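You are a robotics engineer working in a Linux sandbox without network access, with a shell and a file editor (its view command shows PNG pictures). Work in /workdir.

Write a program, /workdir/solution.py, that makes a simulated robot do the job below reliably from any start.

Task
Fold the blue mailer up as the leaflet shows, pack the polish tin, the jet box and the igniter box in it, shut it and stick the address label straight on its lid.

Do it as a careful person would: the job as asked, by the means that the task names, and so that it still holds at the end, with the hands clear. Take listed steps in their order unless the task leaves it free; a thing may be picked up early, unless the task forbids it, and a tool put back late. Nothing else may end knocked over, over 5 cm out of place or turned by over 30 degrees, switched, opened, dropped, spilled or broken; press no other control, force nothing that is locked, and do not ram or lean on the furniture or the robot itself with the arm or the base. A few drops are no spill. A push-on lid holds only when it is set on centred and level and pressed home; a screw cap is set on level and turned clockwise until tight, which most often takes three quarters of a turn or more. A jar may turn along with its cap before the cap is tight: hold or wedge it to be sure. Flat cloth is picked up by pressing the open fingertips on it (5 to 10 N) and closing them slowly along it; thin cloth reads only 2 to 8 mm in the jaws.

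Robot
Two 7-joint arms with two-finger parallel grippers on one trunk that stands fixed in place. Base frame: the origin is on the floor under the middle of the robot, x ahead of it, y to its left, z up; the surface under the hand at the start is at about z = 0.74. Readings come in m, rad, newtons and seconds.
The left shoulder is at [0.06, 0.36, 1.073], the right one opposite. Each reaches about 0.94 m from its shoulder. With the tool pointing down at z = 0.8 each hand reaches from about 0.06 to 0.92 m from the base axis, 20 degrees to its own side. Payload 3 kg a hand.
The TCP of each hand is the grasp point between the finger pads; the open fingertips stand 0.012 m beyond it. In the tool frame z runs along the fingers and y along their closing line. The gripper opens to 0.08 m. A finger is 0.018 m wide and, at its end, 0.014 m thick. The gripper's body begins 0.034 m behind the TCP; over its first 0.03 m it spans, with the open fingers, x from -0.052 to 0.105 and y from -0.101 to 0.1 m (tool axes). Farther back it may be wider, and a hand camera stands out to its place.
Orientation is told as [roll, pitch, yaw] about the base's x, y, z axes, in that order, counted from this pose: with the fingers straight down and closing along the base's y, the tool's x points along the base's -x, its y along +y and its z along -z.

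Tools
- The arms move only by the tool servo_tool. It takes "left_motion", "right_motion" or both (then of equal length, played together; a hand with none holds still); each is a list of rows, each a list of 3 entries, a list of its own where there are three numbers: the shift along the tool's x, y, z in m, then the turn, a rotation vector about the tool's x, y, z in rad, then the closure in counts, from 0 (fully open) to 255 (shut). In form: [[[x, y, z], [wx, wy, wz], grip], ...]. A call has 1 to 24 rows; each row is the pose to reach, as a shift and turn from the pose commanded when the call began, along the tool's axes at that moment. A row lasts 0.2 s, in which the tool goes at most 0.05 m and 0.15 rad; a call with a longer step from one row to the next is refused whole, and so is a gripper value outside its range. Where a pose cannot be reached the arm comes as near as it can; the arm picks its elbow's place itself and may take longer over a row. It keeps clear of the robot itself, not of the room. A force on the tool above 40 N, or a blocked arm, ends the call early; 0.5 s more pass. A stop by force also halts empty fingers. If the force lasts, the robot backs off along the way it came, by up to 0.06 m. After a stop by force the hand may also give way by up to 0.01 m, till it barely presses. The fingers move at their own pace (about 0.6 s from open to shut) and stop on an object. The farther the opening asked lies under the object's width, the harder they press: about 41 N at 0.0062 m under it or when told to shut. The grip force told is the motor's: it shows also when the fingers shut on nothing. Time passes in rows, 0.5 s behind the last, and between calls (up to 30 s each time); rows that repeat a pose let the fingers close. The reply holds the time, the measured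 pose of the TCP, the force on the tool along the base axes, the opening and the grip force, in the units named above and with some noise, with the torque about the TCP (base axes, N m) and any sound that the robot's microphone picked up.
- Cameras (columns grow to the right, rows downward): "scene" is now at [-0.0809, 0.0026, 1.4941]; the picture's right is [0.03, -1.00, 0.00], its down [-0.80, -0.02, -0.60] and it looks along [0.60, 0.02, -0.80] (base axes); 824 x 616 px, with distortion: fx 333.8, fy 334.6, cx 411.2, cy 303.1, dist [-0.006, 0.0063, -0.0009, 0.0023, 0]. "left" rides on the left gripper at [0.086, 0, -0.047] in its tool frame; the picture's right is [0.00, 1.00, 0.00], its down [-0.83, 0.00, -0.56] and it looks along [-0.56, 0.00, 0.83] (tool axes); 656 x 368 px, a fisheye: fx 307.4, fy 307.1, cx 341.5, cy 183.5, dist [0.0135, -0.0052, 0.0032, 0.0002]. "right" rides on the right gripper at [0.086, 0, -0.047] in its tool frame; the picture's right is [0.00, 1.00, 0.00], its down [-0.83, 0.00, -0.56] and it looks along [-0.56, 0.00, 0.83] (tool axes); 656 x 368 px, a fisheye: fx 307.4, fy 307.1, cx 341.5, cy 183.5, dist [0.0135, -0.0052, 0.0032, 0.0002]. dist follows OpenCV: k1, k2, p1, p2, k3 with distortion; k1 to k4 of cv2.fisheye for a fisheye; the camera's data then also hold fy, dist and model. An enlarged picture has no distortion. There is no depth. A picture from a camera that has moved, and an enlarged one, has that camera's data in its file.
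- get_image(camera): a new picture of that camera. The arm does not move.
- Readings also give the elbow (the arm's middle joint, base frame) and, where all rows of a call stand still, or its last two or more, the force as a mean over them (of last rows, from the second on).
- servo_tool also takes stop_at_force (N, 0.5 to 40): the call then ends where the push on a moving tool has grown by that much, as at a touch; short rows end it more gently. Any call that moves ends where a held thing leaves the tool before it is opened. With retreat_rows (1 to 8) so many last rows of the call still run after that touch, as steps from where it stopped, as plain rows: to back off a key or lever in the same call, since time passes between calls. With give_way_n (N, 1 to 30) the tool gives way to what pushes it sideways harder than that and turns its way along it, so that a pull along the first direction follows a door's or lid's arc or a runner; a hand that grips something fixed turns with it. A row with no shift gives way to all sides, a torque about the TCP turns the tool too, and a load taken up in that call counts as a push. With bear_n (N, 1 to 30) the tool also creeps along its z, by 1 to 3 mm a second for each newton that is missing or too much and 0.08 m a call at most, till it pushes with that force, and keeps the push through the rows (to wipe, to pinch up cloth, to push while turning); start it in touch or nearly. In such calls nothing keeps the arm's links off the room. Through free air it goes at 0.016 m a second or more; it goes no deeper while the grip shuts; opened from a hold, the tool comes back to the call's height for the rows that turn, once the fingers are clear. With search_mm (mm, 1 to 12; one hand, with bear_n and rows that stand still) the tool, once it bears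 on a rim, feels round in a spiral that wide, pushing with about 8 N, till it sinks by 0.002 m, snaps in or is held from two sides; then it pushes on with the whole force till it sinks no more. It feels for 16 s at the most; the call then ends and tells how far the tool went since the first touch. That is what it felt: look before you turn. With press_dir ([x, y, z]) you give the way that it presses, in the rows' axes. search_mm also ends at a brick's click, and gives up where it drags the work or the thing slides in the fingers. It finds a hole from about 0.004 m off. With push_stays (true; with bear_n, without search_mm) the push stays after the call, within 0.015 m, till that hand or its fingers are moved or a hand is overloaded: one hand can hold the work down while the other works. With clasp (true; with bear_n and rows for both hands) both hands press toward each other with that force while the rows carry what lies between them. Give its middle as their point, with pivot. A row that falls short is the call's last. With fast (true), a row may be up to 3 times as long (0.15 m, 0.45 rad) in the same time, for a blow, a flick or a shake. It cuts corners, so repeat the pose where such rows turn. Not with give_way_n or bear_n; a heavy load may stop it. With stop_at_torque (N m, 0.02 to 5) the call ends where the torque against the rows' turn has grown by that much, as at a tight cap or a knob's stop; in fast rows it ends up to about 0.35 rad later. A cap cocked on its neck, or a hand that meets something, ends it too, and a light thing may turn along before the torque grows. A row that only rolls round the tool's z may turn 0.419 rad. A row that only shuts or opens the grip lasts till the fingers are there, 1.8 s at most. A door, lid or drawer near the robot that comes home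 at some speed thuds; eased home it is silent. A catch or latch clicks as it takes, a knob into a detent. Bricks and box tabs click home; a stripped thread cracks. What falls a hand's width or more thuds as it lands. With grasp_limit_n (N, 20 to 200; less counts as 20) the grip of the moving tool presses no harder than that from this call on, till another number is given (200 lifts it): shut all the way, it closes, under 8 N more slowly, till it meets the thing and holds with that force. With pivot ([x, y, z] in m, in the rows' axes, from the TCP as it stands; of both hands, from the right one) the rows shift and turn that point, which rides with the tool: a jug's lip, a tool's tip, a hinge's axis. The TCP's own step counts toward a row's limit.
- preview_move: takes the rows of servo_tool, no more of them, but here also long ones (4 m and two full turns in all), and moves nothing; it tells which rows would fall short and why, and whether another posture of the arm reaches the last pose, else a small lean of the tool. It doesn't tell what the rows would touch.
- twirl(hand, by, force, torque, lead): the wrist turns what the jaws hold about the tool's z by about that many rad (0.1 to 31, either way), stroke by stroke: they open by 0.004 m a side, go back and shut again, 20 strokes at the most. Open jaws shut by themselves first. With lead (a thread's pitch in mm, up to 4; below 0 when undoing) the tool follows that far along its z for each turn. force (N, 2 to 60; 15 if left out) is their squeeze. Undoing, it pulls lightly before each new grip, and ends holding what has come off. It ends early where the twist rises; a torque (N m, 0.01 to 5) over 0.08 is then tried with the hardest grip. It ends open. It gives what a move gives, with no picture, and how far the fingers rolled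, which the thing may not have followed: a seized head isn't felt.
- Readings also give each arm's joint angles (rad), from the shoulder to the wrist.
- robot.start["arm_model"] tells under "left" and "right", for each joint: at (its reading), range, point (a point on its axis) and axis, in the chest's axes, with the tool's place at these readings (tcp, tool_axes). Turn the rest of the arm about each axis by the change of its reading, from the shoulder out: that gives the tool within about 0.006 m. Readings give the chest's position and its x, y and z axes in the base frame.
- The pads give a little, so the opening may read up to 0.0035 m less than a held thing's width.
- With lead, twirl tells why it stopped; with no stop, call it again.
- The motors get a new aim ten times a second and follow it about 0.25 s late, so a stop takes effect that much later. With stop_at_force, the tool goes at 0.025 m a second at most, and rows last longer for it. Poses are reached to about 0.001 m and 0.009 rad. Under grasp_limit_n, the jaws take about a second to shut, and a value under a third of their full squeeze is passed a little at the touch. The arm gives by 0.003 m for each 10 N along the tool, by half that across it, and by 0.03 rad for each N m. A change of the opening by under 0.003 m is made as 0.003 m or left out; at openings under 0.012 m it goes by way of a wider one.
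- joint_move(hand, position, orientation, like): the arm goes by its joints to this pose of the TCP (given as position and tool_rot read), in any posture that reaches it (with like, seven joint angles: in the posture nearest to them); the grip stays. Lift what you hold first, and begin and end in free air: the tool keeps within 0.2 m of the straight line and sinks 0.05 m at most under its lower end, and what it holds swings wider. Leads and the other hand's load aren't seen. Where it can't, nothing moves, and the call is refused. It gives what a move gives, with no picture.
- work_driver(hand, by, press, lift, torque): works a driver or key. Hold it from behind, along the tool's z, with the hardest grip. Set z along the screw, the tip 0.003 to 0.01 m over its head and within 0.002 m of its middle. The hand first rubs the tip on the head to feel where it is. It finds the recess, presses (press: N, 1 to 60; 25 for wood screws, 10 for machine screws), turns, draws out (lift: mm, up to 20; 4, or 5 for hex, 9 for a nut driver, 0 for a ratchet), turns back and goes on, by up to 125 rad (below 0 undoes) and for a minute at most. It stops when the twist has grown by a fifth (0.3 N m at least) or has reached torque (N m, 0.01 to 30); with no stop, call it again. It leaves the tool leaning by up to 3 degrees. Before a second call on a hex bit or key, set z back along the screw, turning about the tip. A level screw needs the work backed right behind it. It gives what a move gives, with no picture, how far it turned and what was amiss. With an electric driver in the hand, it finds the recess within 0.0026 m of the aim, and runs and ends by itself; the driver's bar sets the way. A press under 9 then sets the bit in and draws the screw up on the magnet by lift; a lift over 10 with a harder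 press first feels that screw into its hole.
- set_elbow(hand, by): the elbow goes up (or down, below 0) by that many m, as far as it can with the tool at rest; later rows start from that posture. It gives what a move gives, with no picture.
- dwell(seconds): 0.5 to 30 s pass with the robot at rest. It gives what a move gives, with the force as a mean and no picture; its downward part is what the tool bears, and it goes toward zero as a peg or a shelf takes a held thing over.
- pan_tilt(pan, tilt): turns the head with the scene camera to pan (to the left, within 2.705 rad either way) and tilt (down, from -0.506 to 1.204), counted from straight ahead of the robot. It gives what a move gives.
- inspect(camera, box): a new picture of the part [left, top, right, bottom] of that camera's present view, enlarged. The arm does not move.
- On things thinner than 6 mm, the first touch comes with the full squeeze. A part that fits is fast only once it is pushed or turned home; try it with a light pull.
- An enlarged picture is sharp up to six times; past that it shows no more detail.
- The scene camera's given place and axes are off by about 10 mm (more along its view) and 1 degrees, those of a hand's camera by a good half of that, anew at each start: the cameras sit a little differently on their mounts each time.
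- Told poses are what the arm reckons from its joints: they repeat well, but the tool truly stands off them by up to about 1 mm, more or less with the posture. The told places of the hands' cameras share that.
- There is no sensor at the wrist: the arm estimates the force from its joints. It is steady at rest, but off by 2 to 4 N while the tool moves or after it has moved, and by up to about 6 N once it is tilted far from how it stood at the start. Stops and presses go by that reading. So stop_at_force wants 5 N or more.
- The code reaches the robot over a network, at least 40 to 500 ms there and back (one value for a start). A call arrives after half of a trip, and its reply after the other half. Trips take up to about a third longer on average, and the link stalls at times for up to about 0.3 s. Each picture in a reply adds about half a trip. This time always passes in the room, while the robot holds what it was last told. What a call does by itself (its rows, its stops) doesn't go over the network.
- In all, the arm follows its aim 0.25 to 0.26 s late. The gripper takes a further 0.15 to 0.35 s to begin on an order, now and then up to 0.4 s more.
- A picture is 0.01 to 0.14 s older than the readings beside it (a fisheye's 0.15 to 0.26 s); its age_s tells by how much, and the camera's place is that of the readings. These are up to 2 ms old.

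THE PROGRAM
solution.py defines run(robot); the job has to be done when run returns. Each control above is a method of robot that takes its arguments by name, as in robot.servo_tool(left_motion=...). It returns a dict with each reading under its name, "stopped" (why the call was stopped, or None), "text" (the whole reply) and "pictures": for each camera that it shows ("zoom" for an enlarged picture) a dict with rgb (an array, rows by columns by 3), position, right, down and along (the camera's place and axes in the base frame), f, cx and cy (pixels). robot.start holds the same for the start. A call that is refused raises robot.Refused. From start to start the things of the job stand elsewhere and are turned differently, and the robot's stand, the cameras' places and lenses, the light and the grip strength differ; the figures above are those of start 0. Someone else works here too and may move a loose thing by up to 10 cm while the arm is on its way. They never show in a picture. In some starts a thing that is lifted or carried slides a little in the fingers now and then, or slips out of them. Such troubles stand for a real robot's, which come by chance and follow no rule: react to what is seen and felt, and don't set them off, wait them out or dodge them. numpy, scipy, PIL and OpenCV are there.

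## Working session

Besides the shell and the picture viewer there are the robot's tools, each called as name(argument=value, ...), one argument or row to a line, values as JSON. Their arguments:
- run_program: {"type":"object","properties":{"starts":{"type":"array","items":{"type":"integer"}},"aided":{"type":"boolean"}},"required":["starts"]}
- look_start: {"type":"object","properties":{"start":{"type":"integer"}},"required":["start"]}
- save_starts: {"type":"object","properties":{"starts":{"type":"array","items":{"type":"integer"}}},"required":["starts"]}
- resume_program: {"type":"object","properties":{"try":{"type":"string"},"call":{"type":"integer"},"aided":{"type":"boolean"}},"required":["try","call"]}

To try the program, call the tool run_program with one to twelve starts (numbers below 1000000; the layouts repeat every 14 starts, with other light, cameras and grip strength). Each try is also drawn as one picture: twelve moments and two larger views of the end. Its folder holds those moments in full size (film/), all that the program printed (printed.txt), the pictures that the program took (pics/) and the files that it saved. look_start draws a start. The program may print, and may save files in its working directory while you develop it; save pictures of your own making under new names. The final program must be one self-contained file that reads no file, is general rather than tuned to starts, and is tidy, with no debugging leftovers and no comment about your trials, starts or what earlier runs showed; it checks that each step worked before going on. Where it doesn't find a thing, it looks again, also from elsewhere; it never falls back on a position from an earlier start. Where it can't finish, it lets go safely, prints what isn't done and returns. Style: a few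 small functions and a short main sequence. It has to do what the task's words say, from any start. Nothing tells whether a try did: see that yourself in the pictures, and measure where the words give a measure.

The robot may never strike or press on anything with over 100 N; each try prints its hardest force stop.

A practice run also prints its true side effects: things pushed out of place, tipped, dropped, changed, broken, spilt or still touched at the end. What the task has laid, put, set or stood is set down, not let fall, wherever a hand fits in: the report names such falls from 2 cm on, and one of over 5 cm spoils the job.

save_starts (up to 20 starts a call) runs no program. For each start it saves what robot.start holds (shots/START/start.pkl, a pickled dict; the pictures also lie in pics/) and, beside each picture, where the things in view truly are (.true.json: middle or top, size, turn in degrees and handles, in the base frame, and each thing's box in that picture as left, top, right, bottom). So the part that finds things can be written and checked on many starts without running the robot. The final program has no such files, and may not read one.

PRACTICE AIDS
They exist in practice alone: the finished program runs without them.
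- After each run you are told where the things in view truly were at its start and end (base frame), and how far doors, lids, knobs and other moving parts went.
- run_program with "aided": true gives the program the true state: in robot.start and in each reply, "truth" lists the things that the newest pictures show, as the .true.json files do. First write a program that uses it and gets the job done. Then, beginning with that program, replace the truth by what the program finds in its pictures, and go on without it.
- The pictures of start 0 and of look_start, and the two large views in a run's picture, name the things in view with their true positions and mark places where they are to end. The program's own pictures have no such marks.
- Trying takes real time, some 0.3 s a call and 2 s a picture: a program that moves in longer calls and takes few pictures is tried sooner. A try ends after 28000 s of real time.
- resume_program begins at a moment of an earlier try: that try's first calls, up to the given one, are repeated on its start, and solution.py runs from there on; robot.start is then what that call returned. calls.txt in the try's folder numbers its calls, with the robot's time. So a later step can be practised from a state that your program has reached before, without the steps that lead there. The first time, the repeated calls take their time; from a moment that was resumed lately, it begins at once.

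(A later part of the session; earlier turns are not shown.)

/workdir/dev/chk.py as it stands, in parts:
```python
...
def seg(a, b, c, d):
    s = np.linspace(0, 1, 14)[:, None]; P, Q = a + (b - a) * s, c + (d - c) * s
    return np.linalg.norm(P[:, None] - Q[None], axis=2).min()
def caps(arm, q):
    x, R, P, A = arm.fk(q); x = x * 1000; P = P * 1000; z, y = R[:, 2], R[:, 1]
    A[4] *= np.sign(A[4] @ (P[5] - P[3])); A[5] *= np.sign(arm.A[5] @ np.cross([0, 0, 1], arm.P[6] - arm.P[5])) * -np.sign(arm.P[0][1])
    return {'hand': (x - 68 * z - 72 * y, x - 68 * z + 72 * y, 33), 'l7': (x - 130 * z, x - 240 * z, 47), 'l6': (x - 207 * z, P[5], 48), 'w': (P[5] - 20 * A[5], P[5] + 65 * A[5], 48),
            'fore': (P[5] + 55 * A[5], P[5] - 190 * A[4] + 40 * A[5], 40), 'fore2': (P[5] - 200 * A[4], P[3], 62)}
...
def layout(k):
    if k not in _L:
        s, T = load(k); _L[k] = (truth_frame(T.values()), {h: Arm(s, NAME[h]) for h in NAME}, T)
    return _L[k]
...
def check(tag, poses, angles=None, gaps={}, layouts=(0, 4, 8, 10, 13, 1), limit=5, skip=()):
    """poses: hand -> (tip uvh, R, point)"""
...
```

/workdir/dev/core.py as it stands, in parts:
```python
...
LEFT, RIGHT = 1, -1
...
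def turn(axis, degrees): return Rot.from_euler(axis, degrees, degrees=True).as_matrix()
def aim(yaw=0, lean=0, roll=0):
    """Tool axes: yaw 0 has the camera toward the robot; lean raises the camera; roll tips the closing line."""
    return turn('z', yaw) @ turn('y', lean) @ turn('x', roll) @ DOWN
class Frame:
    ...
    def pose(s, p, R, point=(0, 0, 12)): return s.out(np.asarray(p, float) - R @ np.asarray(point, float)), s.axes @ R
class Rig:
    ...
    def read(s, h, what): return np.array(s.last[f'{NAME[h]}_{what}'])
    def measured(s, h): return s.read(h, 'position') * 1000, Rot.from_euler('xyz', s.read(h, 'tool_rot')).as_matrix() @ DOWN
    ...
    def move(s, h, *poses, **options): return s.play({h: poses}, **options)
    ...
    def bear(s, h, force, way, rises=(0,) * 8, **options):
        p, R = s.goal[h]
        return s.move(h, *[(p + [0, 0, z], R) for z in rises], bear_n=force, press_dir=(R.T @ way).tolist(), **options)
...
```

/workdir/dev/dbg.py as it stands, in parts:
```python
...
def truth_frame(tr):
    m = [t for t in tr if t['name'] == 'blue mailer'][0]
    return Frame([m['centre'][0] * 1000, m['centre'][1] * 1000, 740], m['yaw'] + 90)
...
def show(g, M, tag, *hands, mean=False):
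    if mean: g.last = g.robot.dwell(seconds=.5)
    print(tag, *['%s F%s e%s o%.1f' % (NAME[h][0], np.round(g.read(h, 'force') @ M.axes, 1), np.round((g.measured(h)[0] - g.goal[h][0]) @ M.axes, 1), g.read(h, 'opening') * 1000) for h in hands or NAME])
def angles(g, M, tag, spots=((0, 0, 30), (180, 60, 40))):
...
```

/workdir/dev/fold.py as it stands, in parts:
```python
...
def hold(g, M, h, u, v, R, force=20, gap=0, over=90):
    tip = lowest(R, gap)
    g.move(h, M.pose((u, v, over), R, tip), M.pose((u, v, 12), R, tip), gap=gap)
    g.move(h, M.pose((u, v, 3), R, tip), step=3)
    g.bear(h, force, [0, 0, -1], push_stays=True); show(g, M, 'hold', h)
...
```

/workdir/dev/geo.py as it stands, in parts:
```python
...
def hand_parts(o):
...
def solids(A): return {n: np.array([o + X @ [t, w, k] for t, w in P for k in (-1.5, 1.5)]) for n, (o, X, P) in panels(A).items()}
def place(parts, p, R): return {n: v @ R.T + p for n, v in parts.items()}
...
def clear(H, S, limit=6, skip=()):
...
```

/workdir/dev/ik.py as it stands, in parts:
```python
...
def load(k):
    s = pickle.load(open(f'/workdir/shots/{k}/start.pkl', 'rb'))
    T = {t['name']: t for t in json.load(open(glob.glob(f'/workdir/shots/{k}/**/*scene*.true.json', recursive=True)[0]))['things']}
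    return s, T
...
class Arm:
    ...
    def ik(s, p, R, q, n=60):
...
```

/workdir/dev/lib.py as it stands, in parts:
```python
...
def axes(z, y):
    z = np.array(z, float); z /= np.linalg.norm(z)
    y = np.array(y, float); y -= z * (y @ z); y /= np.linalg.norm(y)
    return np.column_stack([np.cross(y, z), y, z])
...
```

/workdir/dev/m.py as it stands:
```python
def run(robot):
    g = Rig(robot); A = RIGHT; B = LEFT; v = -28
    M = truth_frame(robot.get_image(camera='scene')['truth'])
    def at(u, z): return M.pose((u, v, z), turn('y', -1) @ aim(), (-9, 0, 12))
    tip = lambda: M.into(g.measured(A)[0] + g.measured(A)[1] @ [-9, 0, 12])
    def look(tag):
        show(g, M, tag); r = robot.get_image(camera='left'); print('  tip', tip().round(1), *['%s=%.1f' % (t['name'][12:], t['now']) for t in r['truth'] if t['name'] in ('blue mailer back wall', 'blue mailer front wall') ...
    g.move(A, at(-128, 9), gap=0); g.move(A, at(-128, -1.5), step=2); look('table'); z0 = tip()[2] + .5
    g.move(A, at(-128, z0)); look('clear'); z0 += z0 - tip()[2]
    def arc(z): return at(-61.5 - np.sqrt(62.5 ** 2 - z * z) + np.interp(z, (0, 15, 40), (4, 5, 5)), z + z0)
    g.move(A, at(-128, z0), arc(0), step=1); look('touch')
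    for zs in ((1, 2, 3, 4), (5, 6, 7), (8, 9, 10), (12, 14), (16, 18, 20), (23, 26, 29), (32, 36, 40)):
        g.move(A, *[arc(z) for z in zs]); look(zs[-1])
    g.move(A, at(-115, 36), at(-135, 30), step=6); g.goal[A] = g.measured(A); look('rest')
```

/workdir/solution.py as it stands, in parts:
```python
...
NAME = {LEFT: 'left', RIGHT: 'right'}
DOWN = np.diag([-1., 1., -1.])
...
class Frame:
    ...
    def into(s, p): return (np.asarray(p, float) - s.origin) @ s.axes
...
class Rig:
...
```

```bash
cd /workdir && cat > /tmp/t1.py <<'E'
exec(open('/workdir/dev/chk.py').read())
import itertools
def W(A, u, z, v, gap, roll=3, lean=0):
    return ((u, v, z), turn('y', -roll) @ aim(-90 * A, -lean), (0, -A * gap / 2, 12))
lays = {LEFT: (8, 1, 3), RIGHT: (0, 4, 10, 13)}
for lean, wl, vh, vw in ((30, 0, 25, 30), (40, 0, 20, 30), (35, 0, 30, 35), (30, 10, 20, 30)):
    for A in (LEFT, RIGHT):
        B = -A; H = ((55, B * vh, 3), aim(-90 * B, -lean), (9, 0, 12))
        for u, z, gap, roll, a in ((-124, 0, 80, 3, 0), (-61, 35, 0, 0, 90)):
            check(f'{lean} {wl} {vh} {vw} {A} {a}', {A: W(A, u, z, A * vw, gap, roll, wl), B: H}, {'FW': a}, {A: gap, B: 80}, lays[A], skip=[('pad', 'FW'), ('pad', 'base'), ('pad', 'BW')])
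E
python3 /tmp/t1.py
```

```text
30 0 25 30 1 0  margin 0.48 r8j4 (22, 1, 'hand', 'hand') r:cam/RBE=3 r:cam/ROW=3
30 0 25 30 1 90  margin 0.48 r8j4 (7, 1, 'l6', 'w') r:cam/RBE=3 r:cam/ROW=3
30 0 25 30 -1 0  margin 0.5 r0j4 (22, 0, 'hand', 'hand') l:cam/LBE=3 l:cam/LOW=3
30 0 25 30 -1 90  margin 0.55 r0j4 (0, 13, 'w', 'l6') l:cam/LBE=3 l:cam/LOW=3
40 0 20 30 1 0  margin 0.48 r8j4 (30, 1, 'hand', 'hand') r:cam/ROW=-15 r:cam/table=-12 r:cam/RBE=-3 r:stalk/RBE=5 r:stalk/ROW=5
40 0 20 30 1 90  margin 0.48 r8j4 (39, 1, 'hand', 'hand') r:cam/ROW=-15 r:cam/table=-12 r:cam/RBE=-3 r:stalk/RBE=5 r:stalk/ROW=5
40 0 20 30 -1 0  margin 0.5 r0j4 (30, 0, 'hand', 'hand') l:cam/LOW=-15 l:cam/table=-12 l:cam/LBE=-3 l:stalk/LBE=5 l:stalk/LOW=5
40 0 20 30 -1 90  margin 0.55 r0j4 (34, 13, 'w', 'l6') l:cam/LOW=-15 l:cam/table=-12 l:cam/LBE=-3 l:stalk/LBE=5 l:stalk/LOW=5
35 0 30 35 1 0  margin 0.47 r8j4 (38, 1, 'hand', 'hand') r:cam/ROW=-6 r:cam/table=-3 r:cam/RBE=-3 r:cam/RWT=4
35 0 30 35 1 90  margin 0.47 r8j4 (38, 1, 'l6', 'w') r:cam/ROW=-6 r:cam/table=-3 r:cam/RBE=-3 r:cam/RWT=4
35 0 30 35 -1 0  margin 0.49 r0j4 (38, 0, 'hand', 'hand') l:cam/LOW=-6 l:cam/table=-3 l:cam/LBE=-3 l:cam/LWT=5
35 0 30 35 -1 90  margin 0.53 r0j4 (27, 13, 'w', 'l6') l:cam/LOW=-6 l:cam/table=-3 l:cam/LBE=-3 l:cam/LWT=5
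30 10 20 30 1 0  margin 0.48 r8j4 (30, 1, 'hand', 'hand') r:cam/RBE=3 r:cam/ROW=3
30 10 20 30 1 90  margin 0.48 r8j4 (30, 3, 'l7', 'w') r:cam/RBE=3 r:cam/ROW=3
30 10 20 30 -1 0  margin 0.44 r0j4 (30, 0, 'hand', 'hand') l:cam/LBE=3 l:cam/LOW=3
30 10 20 30 -1 90  margin 0.49 r0j4 (27, 13, 'w', 'l7') l:cam/LBE=3 l:cam/LOW=3
```

```bash
cd /workdir && python3 - <<'E'
s=open('dev/m.py').read()
s=s.replace("turn('y', -1) @ aim(), (-9, 0, 12))","turn('y', -3) @ aim(-90 * A), (0, -40 * A, 12))").replace("@ [-9, 0, 12]","@ [0, -40 * A, 12]")
s=s.replace("    g.move(A, at(-128, 9), gap=0);","    hold(g, M, B, 55, B * 40, aim(-90 * B, -25), force=18, gap=80, over=150)\n    g.move(A, at(-128, 150), at(-128, 9));").replace("(4, 5, 5)","(5, 6, 5)")
s=s.replace("r = robot.get_image(camera='left')","r = robot.inspect(camera='scene', box=[330, 290, 490, 410])")
open('dev/m.py','w').write(s)
E
./mk dev/fold.py dev/m.py
```

```text
(no output)
```

resume_program(
  try="031_start0",
  call=2,
  aided=true,
)

```text
start 0: the program ran to its end; ended at 62 s after 33 calls; force stops 0; side effects: kit box is still touched; kit box back is still touched; picture: runs/041_start0/film.png
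truly, at the start (base frame, m): blue mailer middle [0.424, 0.026, 0.741], turned -85.0 degrees; polish tin middle [0.383, 0.353, 0.757], turned -48.0 degrees; blue mailer inside top [0.428, 0.027, 0.743], turned -85.0 degrees; jet box middle [0.42, 0.427, 0.757], turned 4.0 degrees; igniter box middle [0.484, 0.385, 0.757], turned -91.0 degrees; address label middle [0.516, -0.352, 0.815], turned -70.0 degrees; spares board middle [0.492, 0.386, 0.744], turned -87.0 degrees; blue mailer back wall middle [0.517, 0.034, 0.741], turned to -0.0 degrees (shut 90.0, open 0.0); blue mailer right back ear middle [0.526, -0.088, 0.741], turned to 0.0 degrees (shut 90.0, open 0.0); blue mailer right outer wall middle [0.435, -0.103, 0.741], turned to 0.0 degrees (shut 90.0, open 0.0); blue mailer right wall top middle [0.438, -0.138, 0.741], turned to 0.0 degrees (shut 90.0, open 0.0); blue mailer right lid wing middle [0.618, -0.069, 0.741], turned to 0.0 degrees (shut 90.0, open 0.0); blue mailer lid middle [0.608, 0.041, 0.741], turned to -0.0 degrees (shut 90.0, open 0.0); blue mailer right inner wall middle [0.44, -0.172, 0.741], turned to 0.0 degrees (shut 90.0, open 0.0); blue mailer front wall middle [0.332, 0.019, 0.741], turned to 0.0 degrees (shut 90.0, open 0.0); blue mailer right front ear middle [0.343, -0.103, 0.741], turned to -0.0 degrees (shut 90.0, open 0.0)
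truly, at the end (base frame, m): blue mailer middle [0.425, 0.026, 0.741], turned -85.0 degrees; polish tin middle [0.383, 0.353, 0.757], turned -48.0 degrees; blue mailer inside top [0.429, 0.027, 0.743], turned -85.0 degrees; jet box middle [0.42, 0.427, 0.757], turned 4.0 degrees; igniter box middle [0.484, 0.385, 0.757], turned -91.0 degrees; blue mailer back wall middle [0.518, 0.034, 0.741], turned to -0.0 degrees (shut 90.0, open 0.0); blue mailer left back ear middle [0.506, 0.156, 0.742], turned to 0.0 degrees (shut 90.0, open 0.0); blue mailer left outer wall middle [0.414, 0.156, 0.741], turned to 0.0 degrees (shut 90.0, open 0.0); blue mailer lid middle [0.609, 0.041, 0.741], turned to 0.0 degrees (shut 90.0, open 0.0); blue mailer left wall top middle [0.412, 0.191, 0.742], turned to -0.0 degrees (shut 90.0, open 0.0); blue mailer left lid wing middle [0.601, 0.151, 0.742], turned to 0.1 degrees (shut 90.0, open 0.0); blue mailer front wall middle [0.332, 0.019, 0.742], turned to 0.0 degrees (shut 90.0, open 0.0); blue mailer right back ear middle [0.526, -0.088, 0.742], turned to 0.0 degrees (shut 90.0, open 0.0); blue mailer left front ear middle [0.324, 0.141, 0.741], turned to 0.0 degrees (shut 90.0, open 0.0); blue mailer right front ear middle [0.343, -0.103, 0.742], turned to -0.0 degrees (shut 90.0, open 0.0); blue mailer left inner wall middle [0.409, 0.225, 0.742], turned to -0.0 degrees (shut 90.0, open 0.0)
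truly, parts that move: blue mailer back wall turns from 90 (shut) to 0 (open) degrees: -0 at the start, -0 to -0 on the way, -0 at the end; blue mailer right back ear turns from 90 (shut) to 0 (open) degrees: 0 at the start, 0 to 0 on the way, 0 at the end; blue mailer right outer wall turns from 90 (shut) to 0 (open) degrees: 0 at the start, 0 to 0 on the way, 0 at the end; blue mailer right wall top turns from 90 (shut) to 0 (open) degrees: 0 at the start, 0 to 0 on the way, 0 at the end; blue mailer right lid wing turns from 90 (shut) to 0 (open) degrees: 0 at the start, 0 to 0 on the way, 0 at the end; blue mailer lid turns from 90 (shut) to 0 (open) degrees: -0 at the start, -0 to -0 on the way, 0 at the end; blue mailer right inner wall turns from 90 (shut) to 0 (open) degrees: 0 at the start, 0 to 0 on the way, 0 at the end; blue mailer front wall turns from 90 (shut) to 0 (open) degrees: 0 at the start, 0 to 0 on the way, 0 at the end
hold l F[-5.6 -2.  17.6] e[0. 0. 0.] o79.7
OFF right 152.2 0.089
OFF right 152.0 0.091
table l F[-5.8  0.1 17.8] e[ 0.1 -0.   0. ] o79.8 r F[-1.3 -0.5  1.3] e[  6.3 -20.1 150.5] o80.0
  tip [-121.6  -44.5  149.2] back wall=-0.0 front wall=0.0 [([0.425, 0.026, 0.741], 0)]
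OFF right 152.7 0.091
clear l F[-5.6  0.6 17.3] e[ 0.1 -0.   0. ] o79.8 r F[-0.1  0.2 -1.2] e[  6.2 -20.2 151.2] o80.0
  tip [-121.7  -44.5  301.1] back wall=-0.0 front wall=0.0 [([0.425, 0.026, 0.741], 0)]
OFF right 152.5 0.091
OFF right 152.4 0.091
OFF right 152.4 0.091
OFF right 152.7 0.091
OFF right 152.4 0.091
OFF right 152.2 0.091
OFF right 152.5 0.091
touch l F[-5.2  0.2 17.7] e[ 0.3 -0.   0. ] o79.8 r F[ 0.7 -0.4  1.3] e[ -0.4 -19.7 151.2] o80.0
  tip [-119.3  -44.1  149.7] back wall=-0.0 front wall=0.0 [([0.425, 0.026, 0.741], 0)]
OFF right 148.5 0.091
4 l F[-5.1 -0.1 17.7] e[ 0.3 -0.   0. ] o79.8 r F[ 0.6 -0.5  1.3] e[ -0.8 -19.7 147.2] o80.0
  tip [-119.3  -44.1  149.7] back wall=-0.0 front wall=0.0 [([0.425, 0.026, 0.741], 0)]
OFF right 145.5 0.091
7 l F[-5.2  0.1 17.6] e[ 0.3 -0.   0. ] o79.8 r F[ 0.6 -0.4  1.3] e[ -1.2 -19.7 144.2] o80.0
  tip [-119.3  -44.1  149.7] back wall=-0.0 front wall=0.0 [([0.425, 0.026, 0.741], 0)]
OFF right 142.6 0.091
10 l F[-5.2 -0.  17.6] e[ 0.4 -0.   0. ] o79.8 r F[ 0.7 -0.4  1.3] e[ -1.9 -19.7 141.2] o80.0
  tip [-119.3  -44.1  149.7] back wall=-0.0 front wall=0.0 [([0.425, 0.026, 0.741], 0)]
OFF right 138.6 0.091
14 l F[-5.2  0.1 17.6] e[ 0.4 -0.   0. ] o79.8 r F[ 0.6 -0.5  1.3] e[ -2.9 -19.7 137.2] o80.0
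  tip [-119.3  -44.1  149.7] back wall=-0.0 front wall=0.0 [([0.425, 0.026, 0.741], 0)]
OFF right 132.7 0.091
20 l F[-5.2 -0.  17.6] e[ 0.4 -0.   0. ] o79.8 r F[ 0.7 -0.4  1.3] e[ -4.5 -19.7 131.2] o80.0
  tip [-119.3  -44.1  149.7] back wall=-0.0 front wall=0.0 [([0.425, 0.026, 0.741], 0)]
OFF right 124.0 0.091
29 l F[-5.1 -0.1 17.7] e[ 0.4 -0.   0. ] o79.8 r F[ 0.6 -0.3  1.3] e[ -8.  -19.7 122.2] o80.0
  tip [-119.3  -44.1  149.7] back wall=-0.0 front wall=0.0 [([0.425, 0.026, 0.741], 0)]
OFF right 113.9 0.091
40 l F[-5.2  0.1 17.5] e[ 0.4 -0.   0. ] o79.8 r F[ 0.7 -0.5  1.3] e[-14.9 -19.7 111.2] o80.0
  tip [-119.3  -44.1  149.7] back wall=-0.0 front wall=0.0 [([0.425, 0.026, 0.741], 0)]
OFF right 113.3 0.091
rest l F[-4.7 -0.1 17. ] e[ 0.4 -0.   0. ] o79.8 r F[2.2 0.4 0.6] e[0. 0. 0.] o80.0
  tip [-149.3  -41.3  141.3] back wall=-0.0 front wall=0.0 [([0.425, 0.026, 0.741], 0)]
```

```bash
cd /workdir && cat dev/ik.py && python3 - <<'E'
import pickle
s=pickle.load(open('shots/0/start.pkl','rb'))
print({k:(type(v).__name__) for k,v in s.items()})
print(s['arm_model']['left'])
E
```

```text
import numpy as np, pickle, json, glob
from scipy.spatial.transform import Rotation as Rot
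def load(k):
    s = pickle.load(open(f'/workdir/shots/{k}/start.pkl', 'rb'))
    T = {t['name']: t for t in json.load(open(glob.glob(f'/workdir/shots/{k}/**/*scene*.true.json', recursive=True)[0]))['things']}
    return s, T
def rod(a, t):
    K = np.array([[0, -a[2], a[1]], [a[2], 0, -a[0]], [-a[1], a[0], 0]]); return np.eye(3) + np.sin(t) * K + (1 - np.cos(t)) * K @ K
class Arm:
    def __init__(s, start, h):
        m = start['arm_model'][h]; c = np.array(start['chest position'])
        s.q0 = np.array(m['at']); s.lim = np.array(m['range']); s.P = np.array(m['point']) + c; s.A = np.array(m['axis']); s.A /= np.linalg.norm(s.A, axis=1)[:, None]
        s.tcp = np.array(m['tcp']) + c; s.R = Rot.from_matrix(np.array(m['tool_axes']).T).as_matrix()
    def fk(s, q):
        R = np.eye(3); t = np.zeros(3); P = []; A = []
        for i in range(7):
            P.append(R @ s.P[i] + t); A.append(R @ s.A[i]); Ri = rod(s.A[i], q[i] - s.q0[i]); t = R @ (s.P[i] - Ri @ s.P[i]) + t; R = R @ Ri
        return R @ s.tcp + t, R @ s.R, np.array(P), np.array(A)
    def ik(s, p, R, q, n=60):
        q = q.copy(); mid = s.lim.mean(1); half = np.diff(s.lim)[:, 0] / 2
        for it in range(n):
            x, Q, P, A = s.fk(q); e = np.r_[p - x, .3 * Rot.from_matrix(R @ Q.T).as_rotvec()]
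            if np.linalg.norm(e) < 1e-4 and it > 3: break
            J = np.vstack([np.cross(A, x - P).T, .3 * A.T]); Ji = J.T @ np.linalg.inv(J @ J.T + 1e-4 * np.eye(6))
            g = -.15 * ((q - mid) / half) ** 5; g[2] -= .02 * q[2]
            d = Ji @ e + (np.eye(7) - np.linalg.pinv(J) @ J) @ g; q = np.clip(q + d * min(1, .25 / (abs(d).max() + 1e-9)), s.lim[:, 0], s.lim[:, 1])
        return q, np.linalg.norm(e), (half - abs(q - mid))
{'stopped': 'NoneType', 'text': 'str', 't': 'float', 'left_position': 'list', 'left_tool_rot': 'list', 'left_force': 'list', 'left_moment': 'list', 'left_opening': 'float', 'left_grip_force': 'float', 'left_joint angles': 'list', 'left_elbow': 'list', 'right_position': 'list', 'right_tool_rot': 'list', 'right_force': 'list', 'right_moment': 'list', 'right_opening': 'float', 'right_grip_force': 'float', 'right_joint angles': 'list', 'right_elbow': 'list', 'chest position': 'list', 'chest axes': 'list', 'head pan, tilt': 'list', 'pictures': 'dict', 'arm_model': 'dict'}
{'at': [-0.15917, -0.20019, 0.00349, 2.23856, 0.00017, 1.10322, -0.15603], 'range': [[-2.86234, 2.86234], [-1.72788, 1.72788], [-2.86234, 2.86234], [0.10472, 3.03687], [-2.86234, 2.86234], [-0.57596, 3.12414], [-3.64774, 2.07694]], 'point': [[0.06, 0.36, 0.0], [0.06, 0.36, 0.0], [-0.0021, 0.35, 0.3097], [0.0778, 0.3626, 0.3261], [0.4532, 0.4216, 0.2267], [0.4532, 0.4216, 0.2267], [0.5401, 0.4353, 0.1197]], 'axis': [[0.0, 0.0, -1.0], [-0.1586, 0.9873, 0.0], [0.1964, 0.0315, -0.98], [-0.1551, 0.9879, 0.0007], [-0.8818, -0.1388, 0.4507], [-0.1552, 0.9879, 0.0006], [0.0001, -0.0006, 1.0]], 'slides': [False, False, False, False, False, False, False], 'tcp': [0.5401, 0.4354, 0.0197], 'tool_axes': [[-1.0, 0.0002, 0.0001], [0.0002, 1.0, 0.0006], [-0.0001, 0.0006, -1.0]]}
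```

```bash
cd /workdir && cat >> dev/dbg.py <<'E'
_expect = {}
def expect(**a): _expect.update(a)
E
cat > dev/dry.py <<'E'
"""Kinematic dry run of solution.py on saved starts: python3 dev/dry.py [layouts] ; reports tight spots by source line."""
import sys, io, contextlib, inspect as insp
sys.path.insert(0, '/workdir/dev')
exec(open('/workdir/dev/chk.py').read())
from multiprocessing import Pool
KIDS = {'FW': ['LFE', 'RFE'], 'BW': ['LBE', 'RBE', 'lid'], 'lid': ['TF', 'LLW', 'RLW'], 'LOW': ['LWT'], 'LWT': ['LIW'], 'ROW': ['RWT'], 'RWT': ['RIW']}
def hidden(A):
    out = [n for n, a in A.items() if a is None]
    for n in out: out += KIDS.get(n, [])
    return out
class Fake:
    Refused = RuntimeError
    def __init__(s, k, env):
        s.k, s.env = k, env; st, T = load(k); s.T = list(T.values()); s.start = dict(st, truth=s.T); s.M, s.arms, _ = layout(k)
        s.q = {h: s.arms[h].q0.copy() for h in NAME}; s.cmd = {h: Rig(s).goal[h] for h in NAME}; s.gap = {h: 80 for h in NAME}; s.bad = {}; s.done = dict(s.cmd); s.rows = 0; s.calls = 0; s.trace = []
    def reply(s):
        r = dict(s.start, text='head pan')
        for h, n in NAME.items():
            p, R = s.cmd[h]; r[n + '_position'] = list(p / 1000); r[n + '_tool_rot'] = list(Rot.from_matrix(R @ DOWN).as_euler('xyz')); r[n + '_opening'] = s.gap[h] / 1000; r[n + '_joint angles'] = list(s.q[h])
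        r['pictures'] = dict(s.start['pictures'], zoom=s.start['pictures']['scene']); return r
    def flag(s, kind, value, note=''):
        if (s.where, kind) not in s.bad or value < s.bad[s.where, kind][0]: s.bad[s.where, kind] = (value, note)
    def servo_tool(s, left_motion=None, right_motion=None, **o):
        F = [f for f in insp.stack(0) if f.filename == 'sol' and not isinstance(f.frame.f_locals.get('s', f.frame.f_locals.get('self')), s.env['Rig'])]
        s.where = '>'.join(f'{f.function}:{f.lineno}' for f in F[::-1][1:][-3:]) or f'run:{F[0].lineno}'
        rows = {h: m for h, m in ((LEFT, left_motion), (RIGHT, right_motion)) if m}; base = dict(s.cmd); n = len(next(iter(rows.values()))); s.calls += 1; s.rows += n
        for i in range(n):
            moved = False
            for h, m in rows.items():
                p0, R0 = base[h]; s.cmd[h] = p, R = p0 + R0 @ m[i][0] * 1000, R0 @ Rot.from_rotvec(m[i][1]).as_matrix(); s.gap[h] = 80 * (1 - m[i][2] / 255)
                if np.linalg.norm(p - s.done[h][0]) + 300 * np.linalg.norm(R - s.done[h][1]) > (14 if i < n - 1 else 1):
                    s.q[h], e, mg = s.arms[h].ik(p / 1000, R, s.q[h], 12); s.done[h] = p, R; moved = True
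                    if e > 1e-3: s.flag(NAME[h][0] + ' UNREACH', -round(e * 1000), f'j{mg.argmin() + 1}')
                    elif mg.min() < .25: s.flag(NAME[h][0] + ' joint', round(mg.min(), 2), f'j{mg.argmin() + 1}')
            if not moved: continue
            C = {h: caps(s.arms[h], s.q[h]) for h in NAME}
            d = min((round(seg(*a[:2], *b[:2]) - a[2] - b[2]), n1 + '/' + n2) for n1, a in C[LEFT].items() for n2, b in C[RIGHT].items())
            if d[0] < 22: s.flag('arms', *d)
            H = {h: geo.place(geo.hand_parts(s.gap[h]), s.M.into(s.cmd[h][0]), s.M.axes.T @ s.cmd[h][1]) for h in NAME}
            if d[0] < 70:
                for dd, a, b in geo.clear(H[LEFT], H[RIGHT], 8):
                    if b != 'table': s.flag('hands', round(dd), a + '/' + b)
            A = s.env['_expect']; S = {n: v for n, v in geo.solids({k: v or 0 for k, v in A.items()}).items() if n not in hidden(A)}
            for h in rows:
                if s.cmd[h][0][2] < 1150:
                    for dd, a, b in geo.clear({n: v for n, v in H[h].items() if n[:3] != 'pad'}, S, 3): s.flag(f'{NAME[h][0]} {a}/{b}', round(dd))
        if s.k == SHOW[0]: s.trace.append((s.where, {h: geo.place(geo.hand_parts(s.gap[h]), s.M.into(s.cmd[h][0]), s.M.axes.T @ s.cmd[h][1]) for h in NAME}, {k: v or 0 for k, v in s.env['_expect'].items()}))
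        return s.reply()
    def __getattr__(s, name): return lambda **o: s.reply()
SHOW = [0]
def one(k):
    env = {'DRY': True}; exec(compile(open('/workdir/solution.py').read(), 'sol', 'exec'), env); f = Fake(k, env)
    with contextlib.redirect_stdout(io.StringIO()): env['run'](f)
    return f.bad, f.calls, f.rows
if __name__ == '__main__':
    ks = [int(a) for a in sys.argv[1:]] or [0, 1, 4, 8, 10, 11, 13]
    with Pool(2) as P: res = P.map(one, ks)
    agg = {}
    for k, (bad, c, r) in zip(ks, res):
        for key, (v, note) in bad.items(): agg.setdefault(key, []).append((v, k, note))
    for (where, kind), L in agg.items():
        L.sort(); print(where, kind, L[0][0], L[0][2], 'in', ','.join(str(k) for _, k, _ in L))
    print('calls, rows', res[0][1:])
E
sed -i 's/hold(g, M, B, 55, B \* 40, aim(-90 \* B, -25), force=18/hold(g, M, B, 55, B * 80, aim(-90 * B, -15), force=22/' dev/m.py && sed -i 's/^def run(robot):/def run(robot):\n    if "DRY" in globals(): g = Rig(robot); home(g, RIGHT); home(g, LEFT)/' dev/m.py && ./mk dev/fold.py dev/m.py && time python3 dev/dry.py 0 4 13
```

```text
hold:112 l joint 0.16 j4 in 0
hold:112 l shank+/table -21  in 0
hold:112 l shank-/table -21  in 0
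hold:112 l cam/LFE -14  in 0
hold:112 l cam/table -11  in 0
hold:112 l cam/FW -11  in 0
hold:112 l shank+/FW -11  in 0
hold:112 l body/FW -2  in 0
hold:112 l body/base -2  in 0
hold:112 l body/table 2  in 0
hold:113 l shank+/table -30  in 0
hold:113 l shank-/table -30  in 0
hold:113 l cam/table -20  in 0
hold:113 l cam/LFE -15  in 0
hold:113 l body/FW -10  in 0
hold:113 l body/base -10  in 0
hold:113 l cam/FW -10  in 0
hold:113 l body/table -8  in 0
hold:113 l stalk/FW -2  in 0
hold:113 l stalk/LFE -2  in 0
hold:113 l shank+/FW -2  in 0
hold:113 l stalk/table 1  in 0
run:138 r joint 0.0 j6 in 0,13
run:138 r UNREACH -190 j4 in 13,0
run:138 r shank+/table -37  in 0,13,4
run:138 r shank-/table -32  in 0,13,4
run:138 r body/table -13  in 0,13
run:138 r cam/table -1  in 0
run:139 r UNREACH -31 j6 in 0
run:139 r shank+/table -92  in 0,13,4
run:139 r shank-/table -86  in 0,13,4
run:139 r body/table -68  in 0,13,4
run:139 r cam/table -56  in 0,13
run:139 r block/table -48  in 0,13
run:139 r stalk/table -35  in 0,13
run:139 r plug/table -2  in 0
run:141 r UNREACH -19 j6 in 0
run:141 r shank+/table -77  in 0,13,4
run:141 r shank-/table -71  in 0,13,4
run:141 r body/table -53  in 0,13
run:141 r cam/table -41  in 0,13
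run:141 r block/table -33  in 0,13
run:141 r stalk/table -20  in 0
run:141 r joint 0.0 j6 in 0
run:143 r joint 0.02 j4 in 0,13
run:143 r shank+/table -33  in 0,13,4
run:143 r shank-/table -27  in 0,13
run:143 r body/table -9  in 0
run:144 r UNREACH -21 j4 in 0
run:144 r shank+/table -6  in 0
run:144 r shank-/table 0  in 0
run:139 r body/RIW 2  in 4
run:144 r joint 0.2 j4 in 13
calls, rows (19, 154)
real	0m2.190s
user	0m2.459s
sys	0m0.227s
```

```bash
cd /workdir && cat > dev/fold.py <<'E'
def lowest(R, gap=0):
    """The point of the fingertips that meets a level surface first, in tool axes."""
    dip = np.round(R[2, :2], 2)
    return np.array([-9 * np.sign(dip[0]), -(gap / 2 + 14) * np.sign(dip[1]), 12])
def home(g, h):
    g.move(h, (np.array([450., h * 300, 1040]), aim(-h * 20)))
def rise(g, h, z=1010):
    p, R = g.goal[h]
    if p[2] < z: g.move(h, (np.array([p[0], p[1], z]), R))
def hold(g, M, h, u, v, R, force=18, gap=80, over=90):
    tip = lowest(R, gap)
    g.move(h, M.pose((u, v, over), R, tip), M.pose((u, v, 12), R, tip), gap=gap)
    g.move(h, M.pose((u, v, 3), R, tip), step=3)
    g.bear(h, force, [0, 0, -1], push_stays=True); show(g, M, 'hold', h)
def raise_front(g, M, A):
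    B, v = -A, A * 28
    def at(u, z, gap=80, roll=3): return (*M.pose((u, v, z), turn('y', -roll) @ aim(-90 * A), (0, -A * gap / 2, 12)), gap)
    tip = lambda: M.into(g.measured(A)[0] + g.measured(A)[1] @ [0, -A * g.gap[A] / 2, 12])
    def look(tag): show(g, M, tag); angles(g, M, '  tip %s' % tip().round(1), [(-90, -A * 60, 0)])
    g.move(A, at(-129, 120), at(-129, 9))
    hold(g, M, B, 55, B * 80, aim(-90 * B, -15), force=20)
    g.move(A, at(-129, -1.5), step=2); z0 = tip()[2] + .6; look('table')
    g.move(A, at(-129, z0))
    def arc(z): return at(-61.5 - np.sqrt(62.5 ** 2 - z * z) + np.interp(z, (0, 15, 40), (5, 6, 5)), z + z0)
    g.move(A, arc(0), step=1); look('touch'); expect(FW=None)
    for zs in ((1, 2, 3, 4), (5, 6, 7), (8, 9, 10), (12, 14), (16, 18, 20), (23, 26, 29), (32, 36, 40)):
        g.move(A, *[arc(z) for z in zs]); look(zs[-1])
    g.move(A, at(-115, 36), at(-135, 30), step=6); look('rest')
E
cat > dev/m.py <<'E'
FROM = 1
def run(robot):
    g = Rig(robot); M = truth_frame(robot.start.get('truth') or robot.get_image(camera='scene')['truth']); A = LEFT if M.origin[1] < -30 else RIGHT
    stages = [lambda: (home(g, RIGHT), home(g, LEFT)), lambda: raise_front(g, M, A)]
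    for i, stage in enumerate(stages):
        if i >= FROM or 'DRY' in globals(): print('== stage', i, 'at t', g.last['t']); stage()
E
./mk dev/fold.py dev/m.py && time python3 dev/dry.py
```

```text
<lambda>:132>raise_front:121>hold:112 arms 18 w/l6 in 0,4,11,1
<lambda>:132>raise_front:121>hold:113 arms 17 w/l6 in 0,4,11,1
<lambda>:132>raise_front:122 arms 18 w/l6 in 0,4,1,11
<lambda>:132>raise_front:125 arms 11 w/l6 in 0,4,11,1,13,10
<lambda>:132>raise_front:127 arms 1 l7/w in 1,4,11,0,10,13
<lambda>:132>raise_front:128 arms 11 w/l7 in 0,4,1,11,13,10
<lambda>:132>raise_front:121>hold:112 r joint 0.22 j4 in 8
calls, rows (17, 92)
real	0m3.227s
user	0m4.619s
sys	0m0.142s
```

```bash
cd /workdir && sed -i 's/55, B \* 80, aim(-90 \* B, -15)/55, B * 80, aim(-90 * B, -22)/' dev/fold.py && ./mk dev/fold.py dev/m.py && python3 dev/dry.py
```

```text
<lambda>:132>raise_front:121>hold:112 r joint 0.21 j4 in 8
calls, rows (17, 92)
```

resume_program(
  try="031_start0",
  call=2,
  aided=true,
)

```text
start 0: the program ran to its end; ended at 29 s after 26 calls; force stops 0; side effects: kit box is still touched; kit box back is still touched; picture: runs/042_start0/film.png
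truly, at the start (base frame, m): blue mailer middle [0.424, 0.026, 0.741], turned -85.0 degrees; polish tin middle [0.383, 0.353, 0.757], turned -48.0 degrees; blue mailer inside top [0.428, 0.027, 0.743], turned -85.0 degrees; jet box middle [0.42, 0.427, 0.757], turned 4.0 degrees; igniter box middle [0.484, 0.385, 0.757], turned -91.0 degrees; address label middle [0.516, -0.352, 0.815], turned -70.0 degrees; spares board middle [0.492, 0.386, 0.744], turned -87.0 degrees; blue mailer back wall middle [0.517, 0.034, 0.741], turned to -0.0 degrees (shut 90.0, open 0.0); blue mailer right back ear middle [0.526, -0.088, 0.741], turned to 0.0 degrees (shut 90.0, open 0.0); blue mailer right outer wall middle [0.435, -0.103, 0.741], turned to 0.0 degrees (shut 90.0, open 0.0); blue mailer right wall top middle [0.438, -0.138, 0.741], turned to 0.0 degrees (shut 90.0, open 0.0); blue mailer right lid wing middle [0.618, -0.069, 0.741], turned to 0.0 degrees (shut 90.0, open 0.0); blue mailer lid middle [0.608, 0.041, 0.741], turned to -0.0 degrees (shut 90.0, open 0.0); blue mailer right inner wall middle [0.44, -0.172, 0.741], turned to 0.0 degrees (shut 90.0, open 0.0); blue mailer front wall middle [0.332, 0.019, 0.741], turned to 0.0 degrees (shut 90.0, open 0.0); blue mailer right front ear middle [0.343, -0.103, 0.741], turned to -0.0 degrees (shut 90.0, open 0.0)
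truly, at the end (base frame, m): blue mailer middle [0.427, 0.026, 0.741], turned -85.0 degrees; polish tin middle [0.383, 0.353, 0.757], turned -48.0 degrees; blue mailer inside top [0.431, 0.026, 0.743], turned -85.0 degrees; jet box middle [0.42, 0.427, 0.757], turned 4.0 degrees; igniter box middle [0.484, 0.385, 0.757], turned -91.0 degrees; address label middle [0.516, -0.352, 0.815], turned -70.0 degrees; blue mailer front wall middle [0.335, 0.017, 0.742], turned to 0.7 degrees (shut 90.0, open 0.0); blue mailer left back ear middle [0.507, 0.156, 0.742], turned to 0.1 degrees (shut 90.0, open 0.0); blue mailer left outer wall middle [0.415, 0.155, 0.741], turned to 0.0 degrees (shut 90.0, open 0.0); blue mailer back wall middle [0.52, 0.035, 0.741], turned to -0.0 degrees (shut 90.0, open 0.0); blue mailer left wall top middle [0.412, 0.19, 0.742], turned to -0.0 degrees (shut 90.0, open 0.0); blue mailer right front ear middle [0.347, -0.105, 0.742], turned to -0.0 degrees (shut 90.0, open 0.0); blue mailer left inner wall middle [0.408, 0.224, 0.742], turned to -0.0 degrees (shut 90.0, open 0.0); blue mailer left lid wing middle [0.601, 0.153, 0.742], turned to 0.1 degrees (shut 90.0, open 0.0); blue mailer right outer wall middle [0.439, -0.104, 0.742], turned to 0.0 degrees (shut 90.0, open 0.0); blue mailer lid middle [0.611, 0.043, 0.741], turned to 0.0 degrees (shut 90.0, open 0.0)
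truly, parts that move: blue mailer back wall turns from 90 (shut) to 0 (open) degrees: -0 at the start, -0 to -0 on the way, -0 at the end; blue mailer right back ear turns from 90 (shut) to 0 (open) degrees: 0 at the start, 0 to 0 on the way, 0 at the end; blue mailer right outer wall turns from 90 (shut) to 0 (open) degrees: 0 at the start, 0 to 0 on the way, 0 at the end; blue mailer right wall top turns from 90 (shut) to 0 (open) degrees: 0 at the start, 0 to 0 on the way, 0 at the end; blue mailer right lid wing turns from 90 (shut) to 0 (open) degrees: 0 at the start, 0 to 0 on the way, 0 at the end; blue mailer lid turns from 90 (shut) to 0 (open) degrees: -0 at the start, -0 to -0 on the way, 0 at the end; blue mailer right inner wall turns from 90 (shut) to 0 (open) degrees: 0 at the start, 0 to 0 on the way, 0 at the end; blue mailer front wall turns from 90 (shut) to 0 (open) degrees: 0 at the start, 0 to 0.7 on the way, 0.7 at the end
== stage 1 at t 3.7
hold l F[-5.6  0.2 19.1] e[0. 0. 0.] o79.7
table l F[-5.7  0.3 19.1] e[0. 0. 0.] o79.7 r F[-1.3 -0.1  3.8] e[0.7 0.2 2.3] o80.0
  tip [-128.3  -27.3    1. ] [ 1. -0.  1.] y0 t0
touch l F[-2.3 -0.5 19.5] e[ 0.8 -0.1 -0.1] o79.8 r F[-8.4  0.2  0.3] e[-2.4 -0.2  0.7] o80.0
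  tip [-121.4  -28.2    2.5] [ 2. -0.  1.] y0 t0
4 l F[-1.9 -0.6 19.8] e[ 1.2 -0.  -0.1] o79.8 r F[ 0.  -0.8  0.5] e[0.9 0.7 1.6] o80.0
  tip [-117.6  -27.1    7.1] [ 3. -0.  1.] y0 t0 FW=0.7
7 l F[-1.9 -0.5 19.9] e[ 1.2 -0.  -0.1] o79.8 r F[-0.7 -1.  -0.5] e[0.2 0.3 0.9] o80.0
  tip [-117.9  -27.5    9.4] [ 3. -0.  1.] y0 t0 FW=0.7
10 l F[-2.  -0.6 19.9] e[ 1.2 -0.  -0.1] o79.8 r F[-0.4 -0.8  0.3] e[1.  0.9 1.1] o80.0
  tip [-116.5  -26.9   12.6] [ 3. -0.  1.] y0 t0 FW=0.7
14 l F[-1.6 -0.6 19.3] e[ 1.2 -0.  -0.1] o79.8 r F[-0.2  0.8 -1.3] e[0.4 0.7 1.1] o80.0
  tip [-116.   -27.1   16.6] [ 3. -0.  1.] y0 t0 FW=0.7
20 l F[-1.7 -0.7 19.1] e[ 1.2 -0.  -0.1] o79.8 r F[ 0.2  0.6 -1.2] e[0.5 0.4 0.8] o80.0
  tip [-114.4  -27.4   22.3] [ 3. -0.  1.] y0 t0 FW=0.7
29 l F[-1.8 -0.4 19.6] e[ 1.2 -0.  -0.1] o79.8 r F[-0.9 -0.3 -1.1] e[1.2 0.5 0.8] o80.0
  tip [-110.1  -27.3   31.3] [ 3. -0.  1.] y0 t0 FW=0.7
40 l F[-1.6 -0.5 19.7] e[ 1.2 -0.  -0.1] o79.8 r F[-0.8  0.1 -0.6] e[0.8 0.3 1.6] o80.0
  tip [-103.6  -27.5   43.1] [ 3. -0.  1.] y0 t0 FW=0.7
rest l F[-1.6 -0.9 19.2] e[ 1.2 -0.  -0.1] o79.8 r F[ 0.7 -1.2  0.3] e[1.5 0.7 1.2] o80.0
  tip [-133.4  -27.1   31.1] [ 3. -0.  1.] y0 t0 FW=0.7
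```

```bash
cd /workdir && python3 - <<'E'
s=open('dev/fold.py').read()
i=s.index("def raise_front")
s=s[:i]+'''def raise_front(g, M, A):
    B, v = -A, A * 28
    g.move(A, M.pose((-135, v, 120), aim(-90 * A), (0, -A * 40, 12)), M.pose((-135, v, 12), aim(-90 * A), (0, -A * 40, 12)))
    hold(g, M, B, 55, B * 80, aim(-90 * B, -22), force=20); expect(FW=None)
    for gap, y, roll, pen in ((80, -A * 40, 2.5, 4), (0, A * 14, 0, 4), (80, -A * 40, 2.5, 6), (0, A * 14, 0, 6), (80, -A * 40, 2.5, 3)):
        def at(u, z): return (*M.pose((u, v, z), turn('y', -roll) @ aim(-90 * A), (0, y, 12)), gap)
        tip = lambda: M.into(g.measured(A)[0] + g.measured(A)[1] @ [0, y, 12])
        def look(tag): show(g, M, tag, A); return angles(g, M, '  tip %s' % tip().round(1), [(-90, -A * 60, 0)])
        g.move(A, at(-130, 9)); g.move(A, at(-130, 4)); z0 = 4 - tip()[2]; u0 = -130 - tip()[0]
        g.move(A, at(-130, z0 + 1.3))
        def arc(z): return at(u0 - 61.5 - np.sqrt(62.5 ** 2 - z * z) + pen + .1 * max(z, 0), z + z0)
        g.move(A, arc(1.3), step=1); g.move(A, arc(-3), step=1.5); look('down %s %s' % (gap, pen))
        for zs in ((0, 1, 2, 3, 4, 5, 6), (7, 8, 9)):
            g.move(A, *[arc(z) for z in zs]); look(zs[-1])
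        g.move(A, at(-132, 9), step=6); M = truth_frame(look('rest').values())
'''
open('dev/fold.py','w').write(s)
E
./mk dev/fold.py dev/m.py && python3 dev/dry.py 0
```

```text
calls, rows (46, 205)
```

resume_program(
  try="031_start0",
  call=2,
  aided=true,
)

```text
start 0: the program ran to its end; ended at 69 s after 65 calls; force stops 0; side effects: kit box is still touched; kit box back is still touched; picture: runs/043_start0/film.png
truly, at the start (base frame, m): blue mailer middle [0.424, 0.026, 0.741], turned -85.0 degrees; polish tin middle [0.383, 0.353, 0.757], turned -48.0 degrees; blue mailer inside top [0.428, 0.027, 0.743], turned -85.0 degrees; jet box middle [0.42, 0.427, 0.757], turned 4.0 degrees; igniter box middle [0.484, 0.385, 0.757], turned -91.0 degrees; address label middle [0.516, -0.352, 0.815], turned -70.0 degrees; spares board middle [0.492, 0.386, 0.744], turned -87.0 degrees; blue mailer back wall middle [0.517, 0.034, 0.741], turned to -0.0 degrees (shut 90.0, open 0.0); blue mailer right back ear middle [0.526, -0.088, 0.741], turned to 0.0 degrees (shut 90.0, open 0.0); blue mailer right outer wall middle [0.435, -0.103, 0.741], turned to 0.0 degrees (shut 90.0, open 0.0); blue mailer right wall top middle [0.438, -0.138, 0.741], turned to 0.0 degrees (shut 90.0, open 0.0); blue mailer right lid wing middle [0.618, -0.069, 0.741], turned to 0.0 degrees (shut 90.0, open 0.0); blue mailer lid middle [0.608, 0.041, 0.741], turned to -0.0 degrees (shut 90.0, open 0.0); blue mailer right inner wall middle [0.44, -0.172, 0.741], turned to 0.0 degrees (shut 90.0, open 0.0); blue mailer front wall middle [0.332, 0.019, 0.741], turned to 0.0 degrees (shut 90.0, open 0.0); blue mailer right front ear middle [0.343, -0.103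, 0.741], turned to -0.0 degrees (shut 90.0, open 0.0)
truly, at the end (base frame, m): blue mailer middle [0.432, 0.026, 0.741], turned -83.0 degrees; polish tin middle [0.383, 0.353, 0.757], turned -48.0 degrees; blue mailer inside top [0.436, 0.026, 0.743], turned -83.0 degrees; jet box middle [0.42, 0.427, 0.757], turned 4.0 degrees; igniter box middle [0.484, 0.385, 0.757], turned -91.0 degrees; address label middle [0.516, -0.352, 0.815], turned -70.0 degrees; blue mailer front wall middle [0.34, 0.015, 0.742], turned to 0.1 degrees (shut 90.0, open 0.0); blue mailer left back ear middle [0.508, 0.158, 0.742], turned to 0.1 degrees (shut 90.0, open 0.0); blue mailer left outer wall middle [0.416, 0.155, 0.741], turned to 0.0 degrees (shut 90.0, open 0.0); blue mailer back wall middle [0.524, 0.037, 0.741], turned to -0.0 degrees (shut 90.0, open 0.0); blue mailer right front ear middle [0.355, -0.107, 0.742], turned to 0.0 degrees (shut 90.0, open 0.0); blue mailer left wall top middle [0.412, 0.189, 0.742], turned to -0.0 degrees (shut 90.0, open 0.0); blue mailer left inner wall middle [0.408, 0.224, 0.742], turned to -0.0 degrees (shut 90.0, open 0.0); blue mailer left lid wing middle [0.603, 0.157, 0.742], turned to 0.1 degrees (shut 90.0, open 0.0); blue mailer right outer wall middle [0.447, -0.103, 0.742], turned to -0.0 degrees (shut 90.0, open 0.0); blue mailer left front ear middle [0.326, 0.137, 0.742], turned to 0.0 degrees (shut 90.0, open 0.0)
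truly, parts that move: blue mailer back wall turns from 90 (shut) to 0 (open) degrees: -0 at the start, -0 to -0 on the way, -0 at the end; blue mailer right back ear turns from 90 (shut) to 0 (open) degrees: 0 at the start, 0 to 0 on the way, 0 at the end; blue mailer right outer wall turns from 90 (shut) to 0 (open) degrees: 0 at the start, 0 to 0 on the way, -0 at the end; blue mailer right wall top turns from 90 (shut) to 0 (open) degrees: 0 at the start, 0 to 0 on the way, 0 at the end; blue mailer right lid wing turns from 90 (shut) to 0 (open) degrees: 0 at the start, 0 to 0 on the way, 0 at the end; blue mailer lid turns from 90 (shut) to 0 (open) degrees: -0 at the start, -0 to -0 on the way, 0 at the end; blue mailer right inner wall turns from 90 (shut) to 0 (open) degrees: 0 at the start, 0 to 0 on the way, 0 at the end; blue mailer front wall turns from 90 (shut) to 0 (open) degrees: 0 at the start, 0 to 6.7 on the way, 0.1 at the end
== stage 1 at t 3.7
hold l F[-5.4  1.3 21.5] e[0. 0. 0.] o79.7
down 80 4 r F[-8.9 -2.6  9.1] e[-2.3  0.7  4.3] o80.0
  tip [-122.5  -27.2    0.8] [ 2. -0.  1.] y0 t0
6 r F[-6.5 -2.3 -1.2] e[-2.3 -0.4 -0.2] o80.0
  tip [-121.6  -28.4    4.9] [ 2. -0.  2.] y0 t0 FW=3.7
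9 r F[-6.4 -2.2 -1.1] e[-2.6 -0.3  0. ] o80.0
  tip [-121.2  -28.3    8.1] [ 2. -0.  2.] y0 t0 FW=6.5
rest r F[ 1.4 -0.   0.4] e[0.7 0.3 1.3] o80.0
  tip [-131.3  -27.5   10.2] [ 2. -0.  1.] y0 t0
down 0 4 r F[-10.8  -2.9  11.6] e[-2.4  1.1  4.8] o0.0
  tip [-122.7  -26.9    0.3] [ 1. -0.  1.] y0 t0
6 r F[-5.8 -1.3  0.1] e[-2.4  0.5  0.4] o0.0
  tip [-122.   -27.5    4.8] [ 1. -0.  1.] y0 t0 FW=3.9
9 r F[-6.9 -2.1 -1.2] e[-2.2  0.3  0. ] o0.0
  tip [-121.1  -27.8    7.4] [ 1. -0.  2.] y0 t0 FW=6.4
rest r F[ 1.3 -0.4  0.9] e[1.  0.7 1.3] o0.0
  tip [-131.   -27.3   10.3] [ 1. -0.  1.] y0 t0
down 80 6 r F[-13.6  -5.1  13.8] e[-3.3 -0.2  4.6] o80.0
  tip [-121.9  -28.4    0.9] [ 2. -0.  1.] y1 t0
6 r F[-9.1 -1.7 -1.1] e[-3.4 -0.6 -0.8] o80.0
  tip [-121.1  -28.7    4.1] [ 2. -0.  1.] y1 t0 FW=3.1
9 r F[-9.5 -4.2 -1.1] e[-3.  -1.2 -1. ] o80.0
  tip [-120.1  -29.4    7. ] [ 3. -0.  1.] y1 t0 FW=5.8
rest r F[ 1.4 -0.9 -0.7] e[1.  1.3 0.9] o80.0
  tip [-131.   -26.6    9.8] [ 3. -0.  1.] y1 t0
down 0 6 r F[-15.7  -4.2  13.9] e[-4.4  0.3  5. ] o0.0
  tip [-123.   -27.8    0.5] [0. 0. 1.] y0 t0
6 r F[-11.   -3.   -1.8] e[-3.7 -0.4 -0.8] o0.0
  tip [-121.5  -28.5    3.6] [ 1. -0.  1.] y1 t0 FW=2.9
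9 r F[-10.6  -3.1  -1.1] e[-3.3 -0.7  0.1] o0.0
  tip [-120.4  -28.8    7.5] [ 1. -0.  1.] y1 t0 FW=6.3
rest r F[ 0.3 -0.4 -0.8] e[0.7 0.9 1.4] o0.0
  tip [-131.3  -27.1   10.4] [ 1. -0.  1.] y0 t0
down 80 3 r F[-9.2 -1.5  8.9] e[-2.6  0.6  3.9] o80.0
  tip [-123.6  -27.3    0.7] [0. 0. 1.] y1 t0
6 r F[-7.7 -1.  -1.5] e[-2.5 -0.3 -0.8] o80.0
  tip [-122.6  -28.3    4.8] [ 1. -0.  1.] y1 t0 FW=4.0
9 r F[-9.3 -2.  -2. ] e[-3.  -0.5 -0.6] o80.0
  tip [-122.4  -28.5    8. ] [ 1. -0.  1.] y1 t0 FW=6.7
rest r F[ 1.4 -0.4  0. ] e[0.6 0.5 1.2] o79.8
  tip [-131.4  -27.3   10.1] [ 1. -0.  1.] y1 t0
```

```bash
cd /workdir
python3 - <<'E'
s=open('dev/fold.py').read()
s=s.replace("((80, -A * 40, 2.5, 4), (0, A * 14, 0, 4), (80, -A * 40, 2.5, 6), (0, A * 14, 0, 6), (80, -A * 40, 2.5, 3))","((80, -A * 40, 2.5, 4),)")
s=s.replace("((0, 1, 2, 3, 4, 5, 6), (7, 8, 9))","((0, 1, 2, 3, 4, 5, 6, 8, 10), (12, 14, 16), (18, 20, 22), (24, 26, 28), (31, 34), (37, 40), (43, 46), (49, 52))").replace(".1 * max(z, 0)",".1 * np.clip(z, 0, 15)").replace("at(-132, 9), step=6","at(-115, 50), at(-132, 30), step=6")
open('dev/fold.py','w').write(s)
E
./mk dev/fold.py dev/m.py && python3 dev/dry.py 0
```

```text
calls, rows (20, 101)
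```

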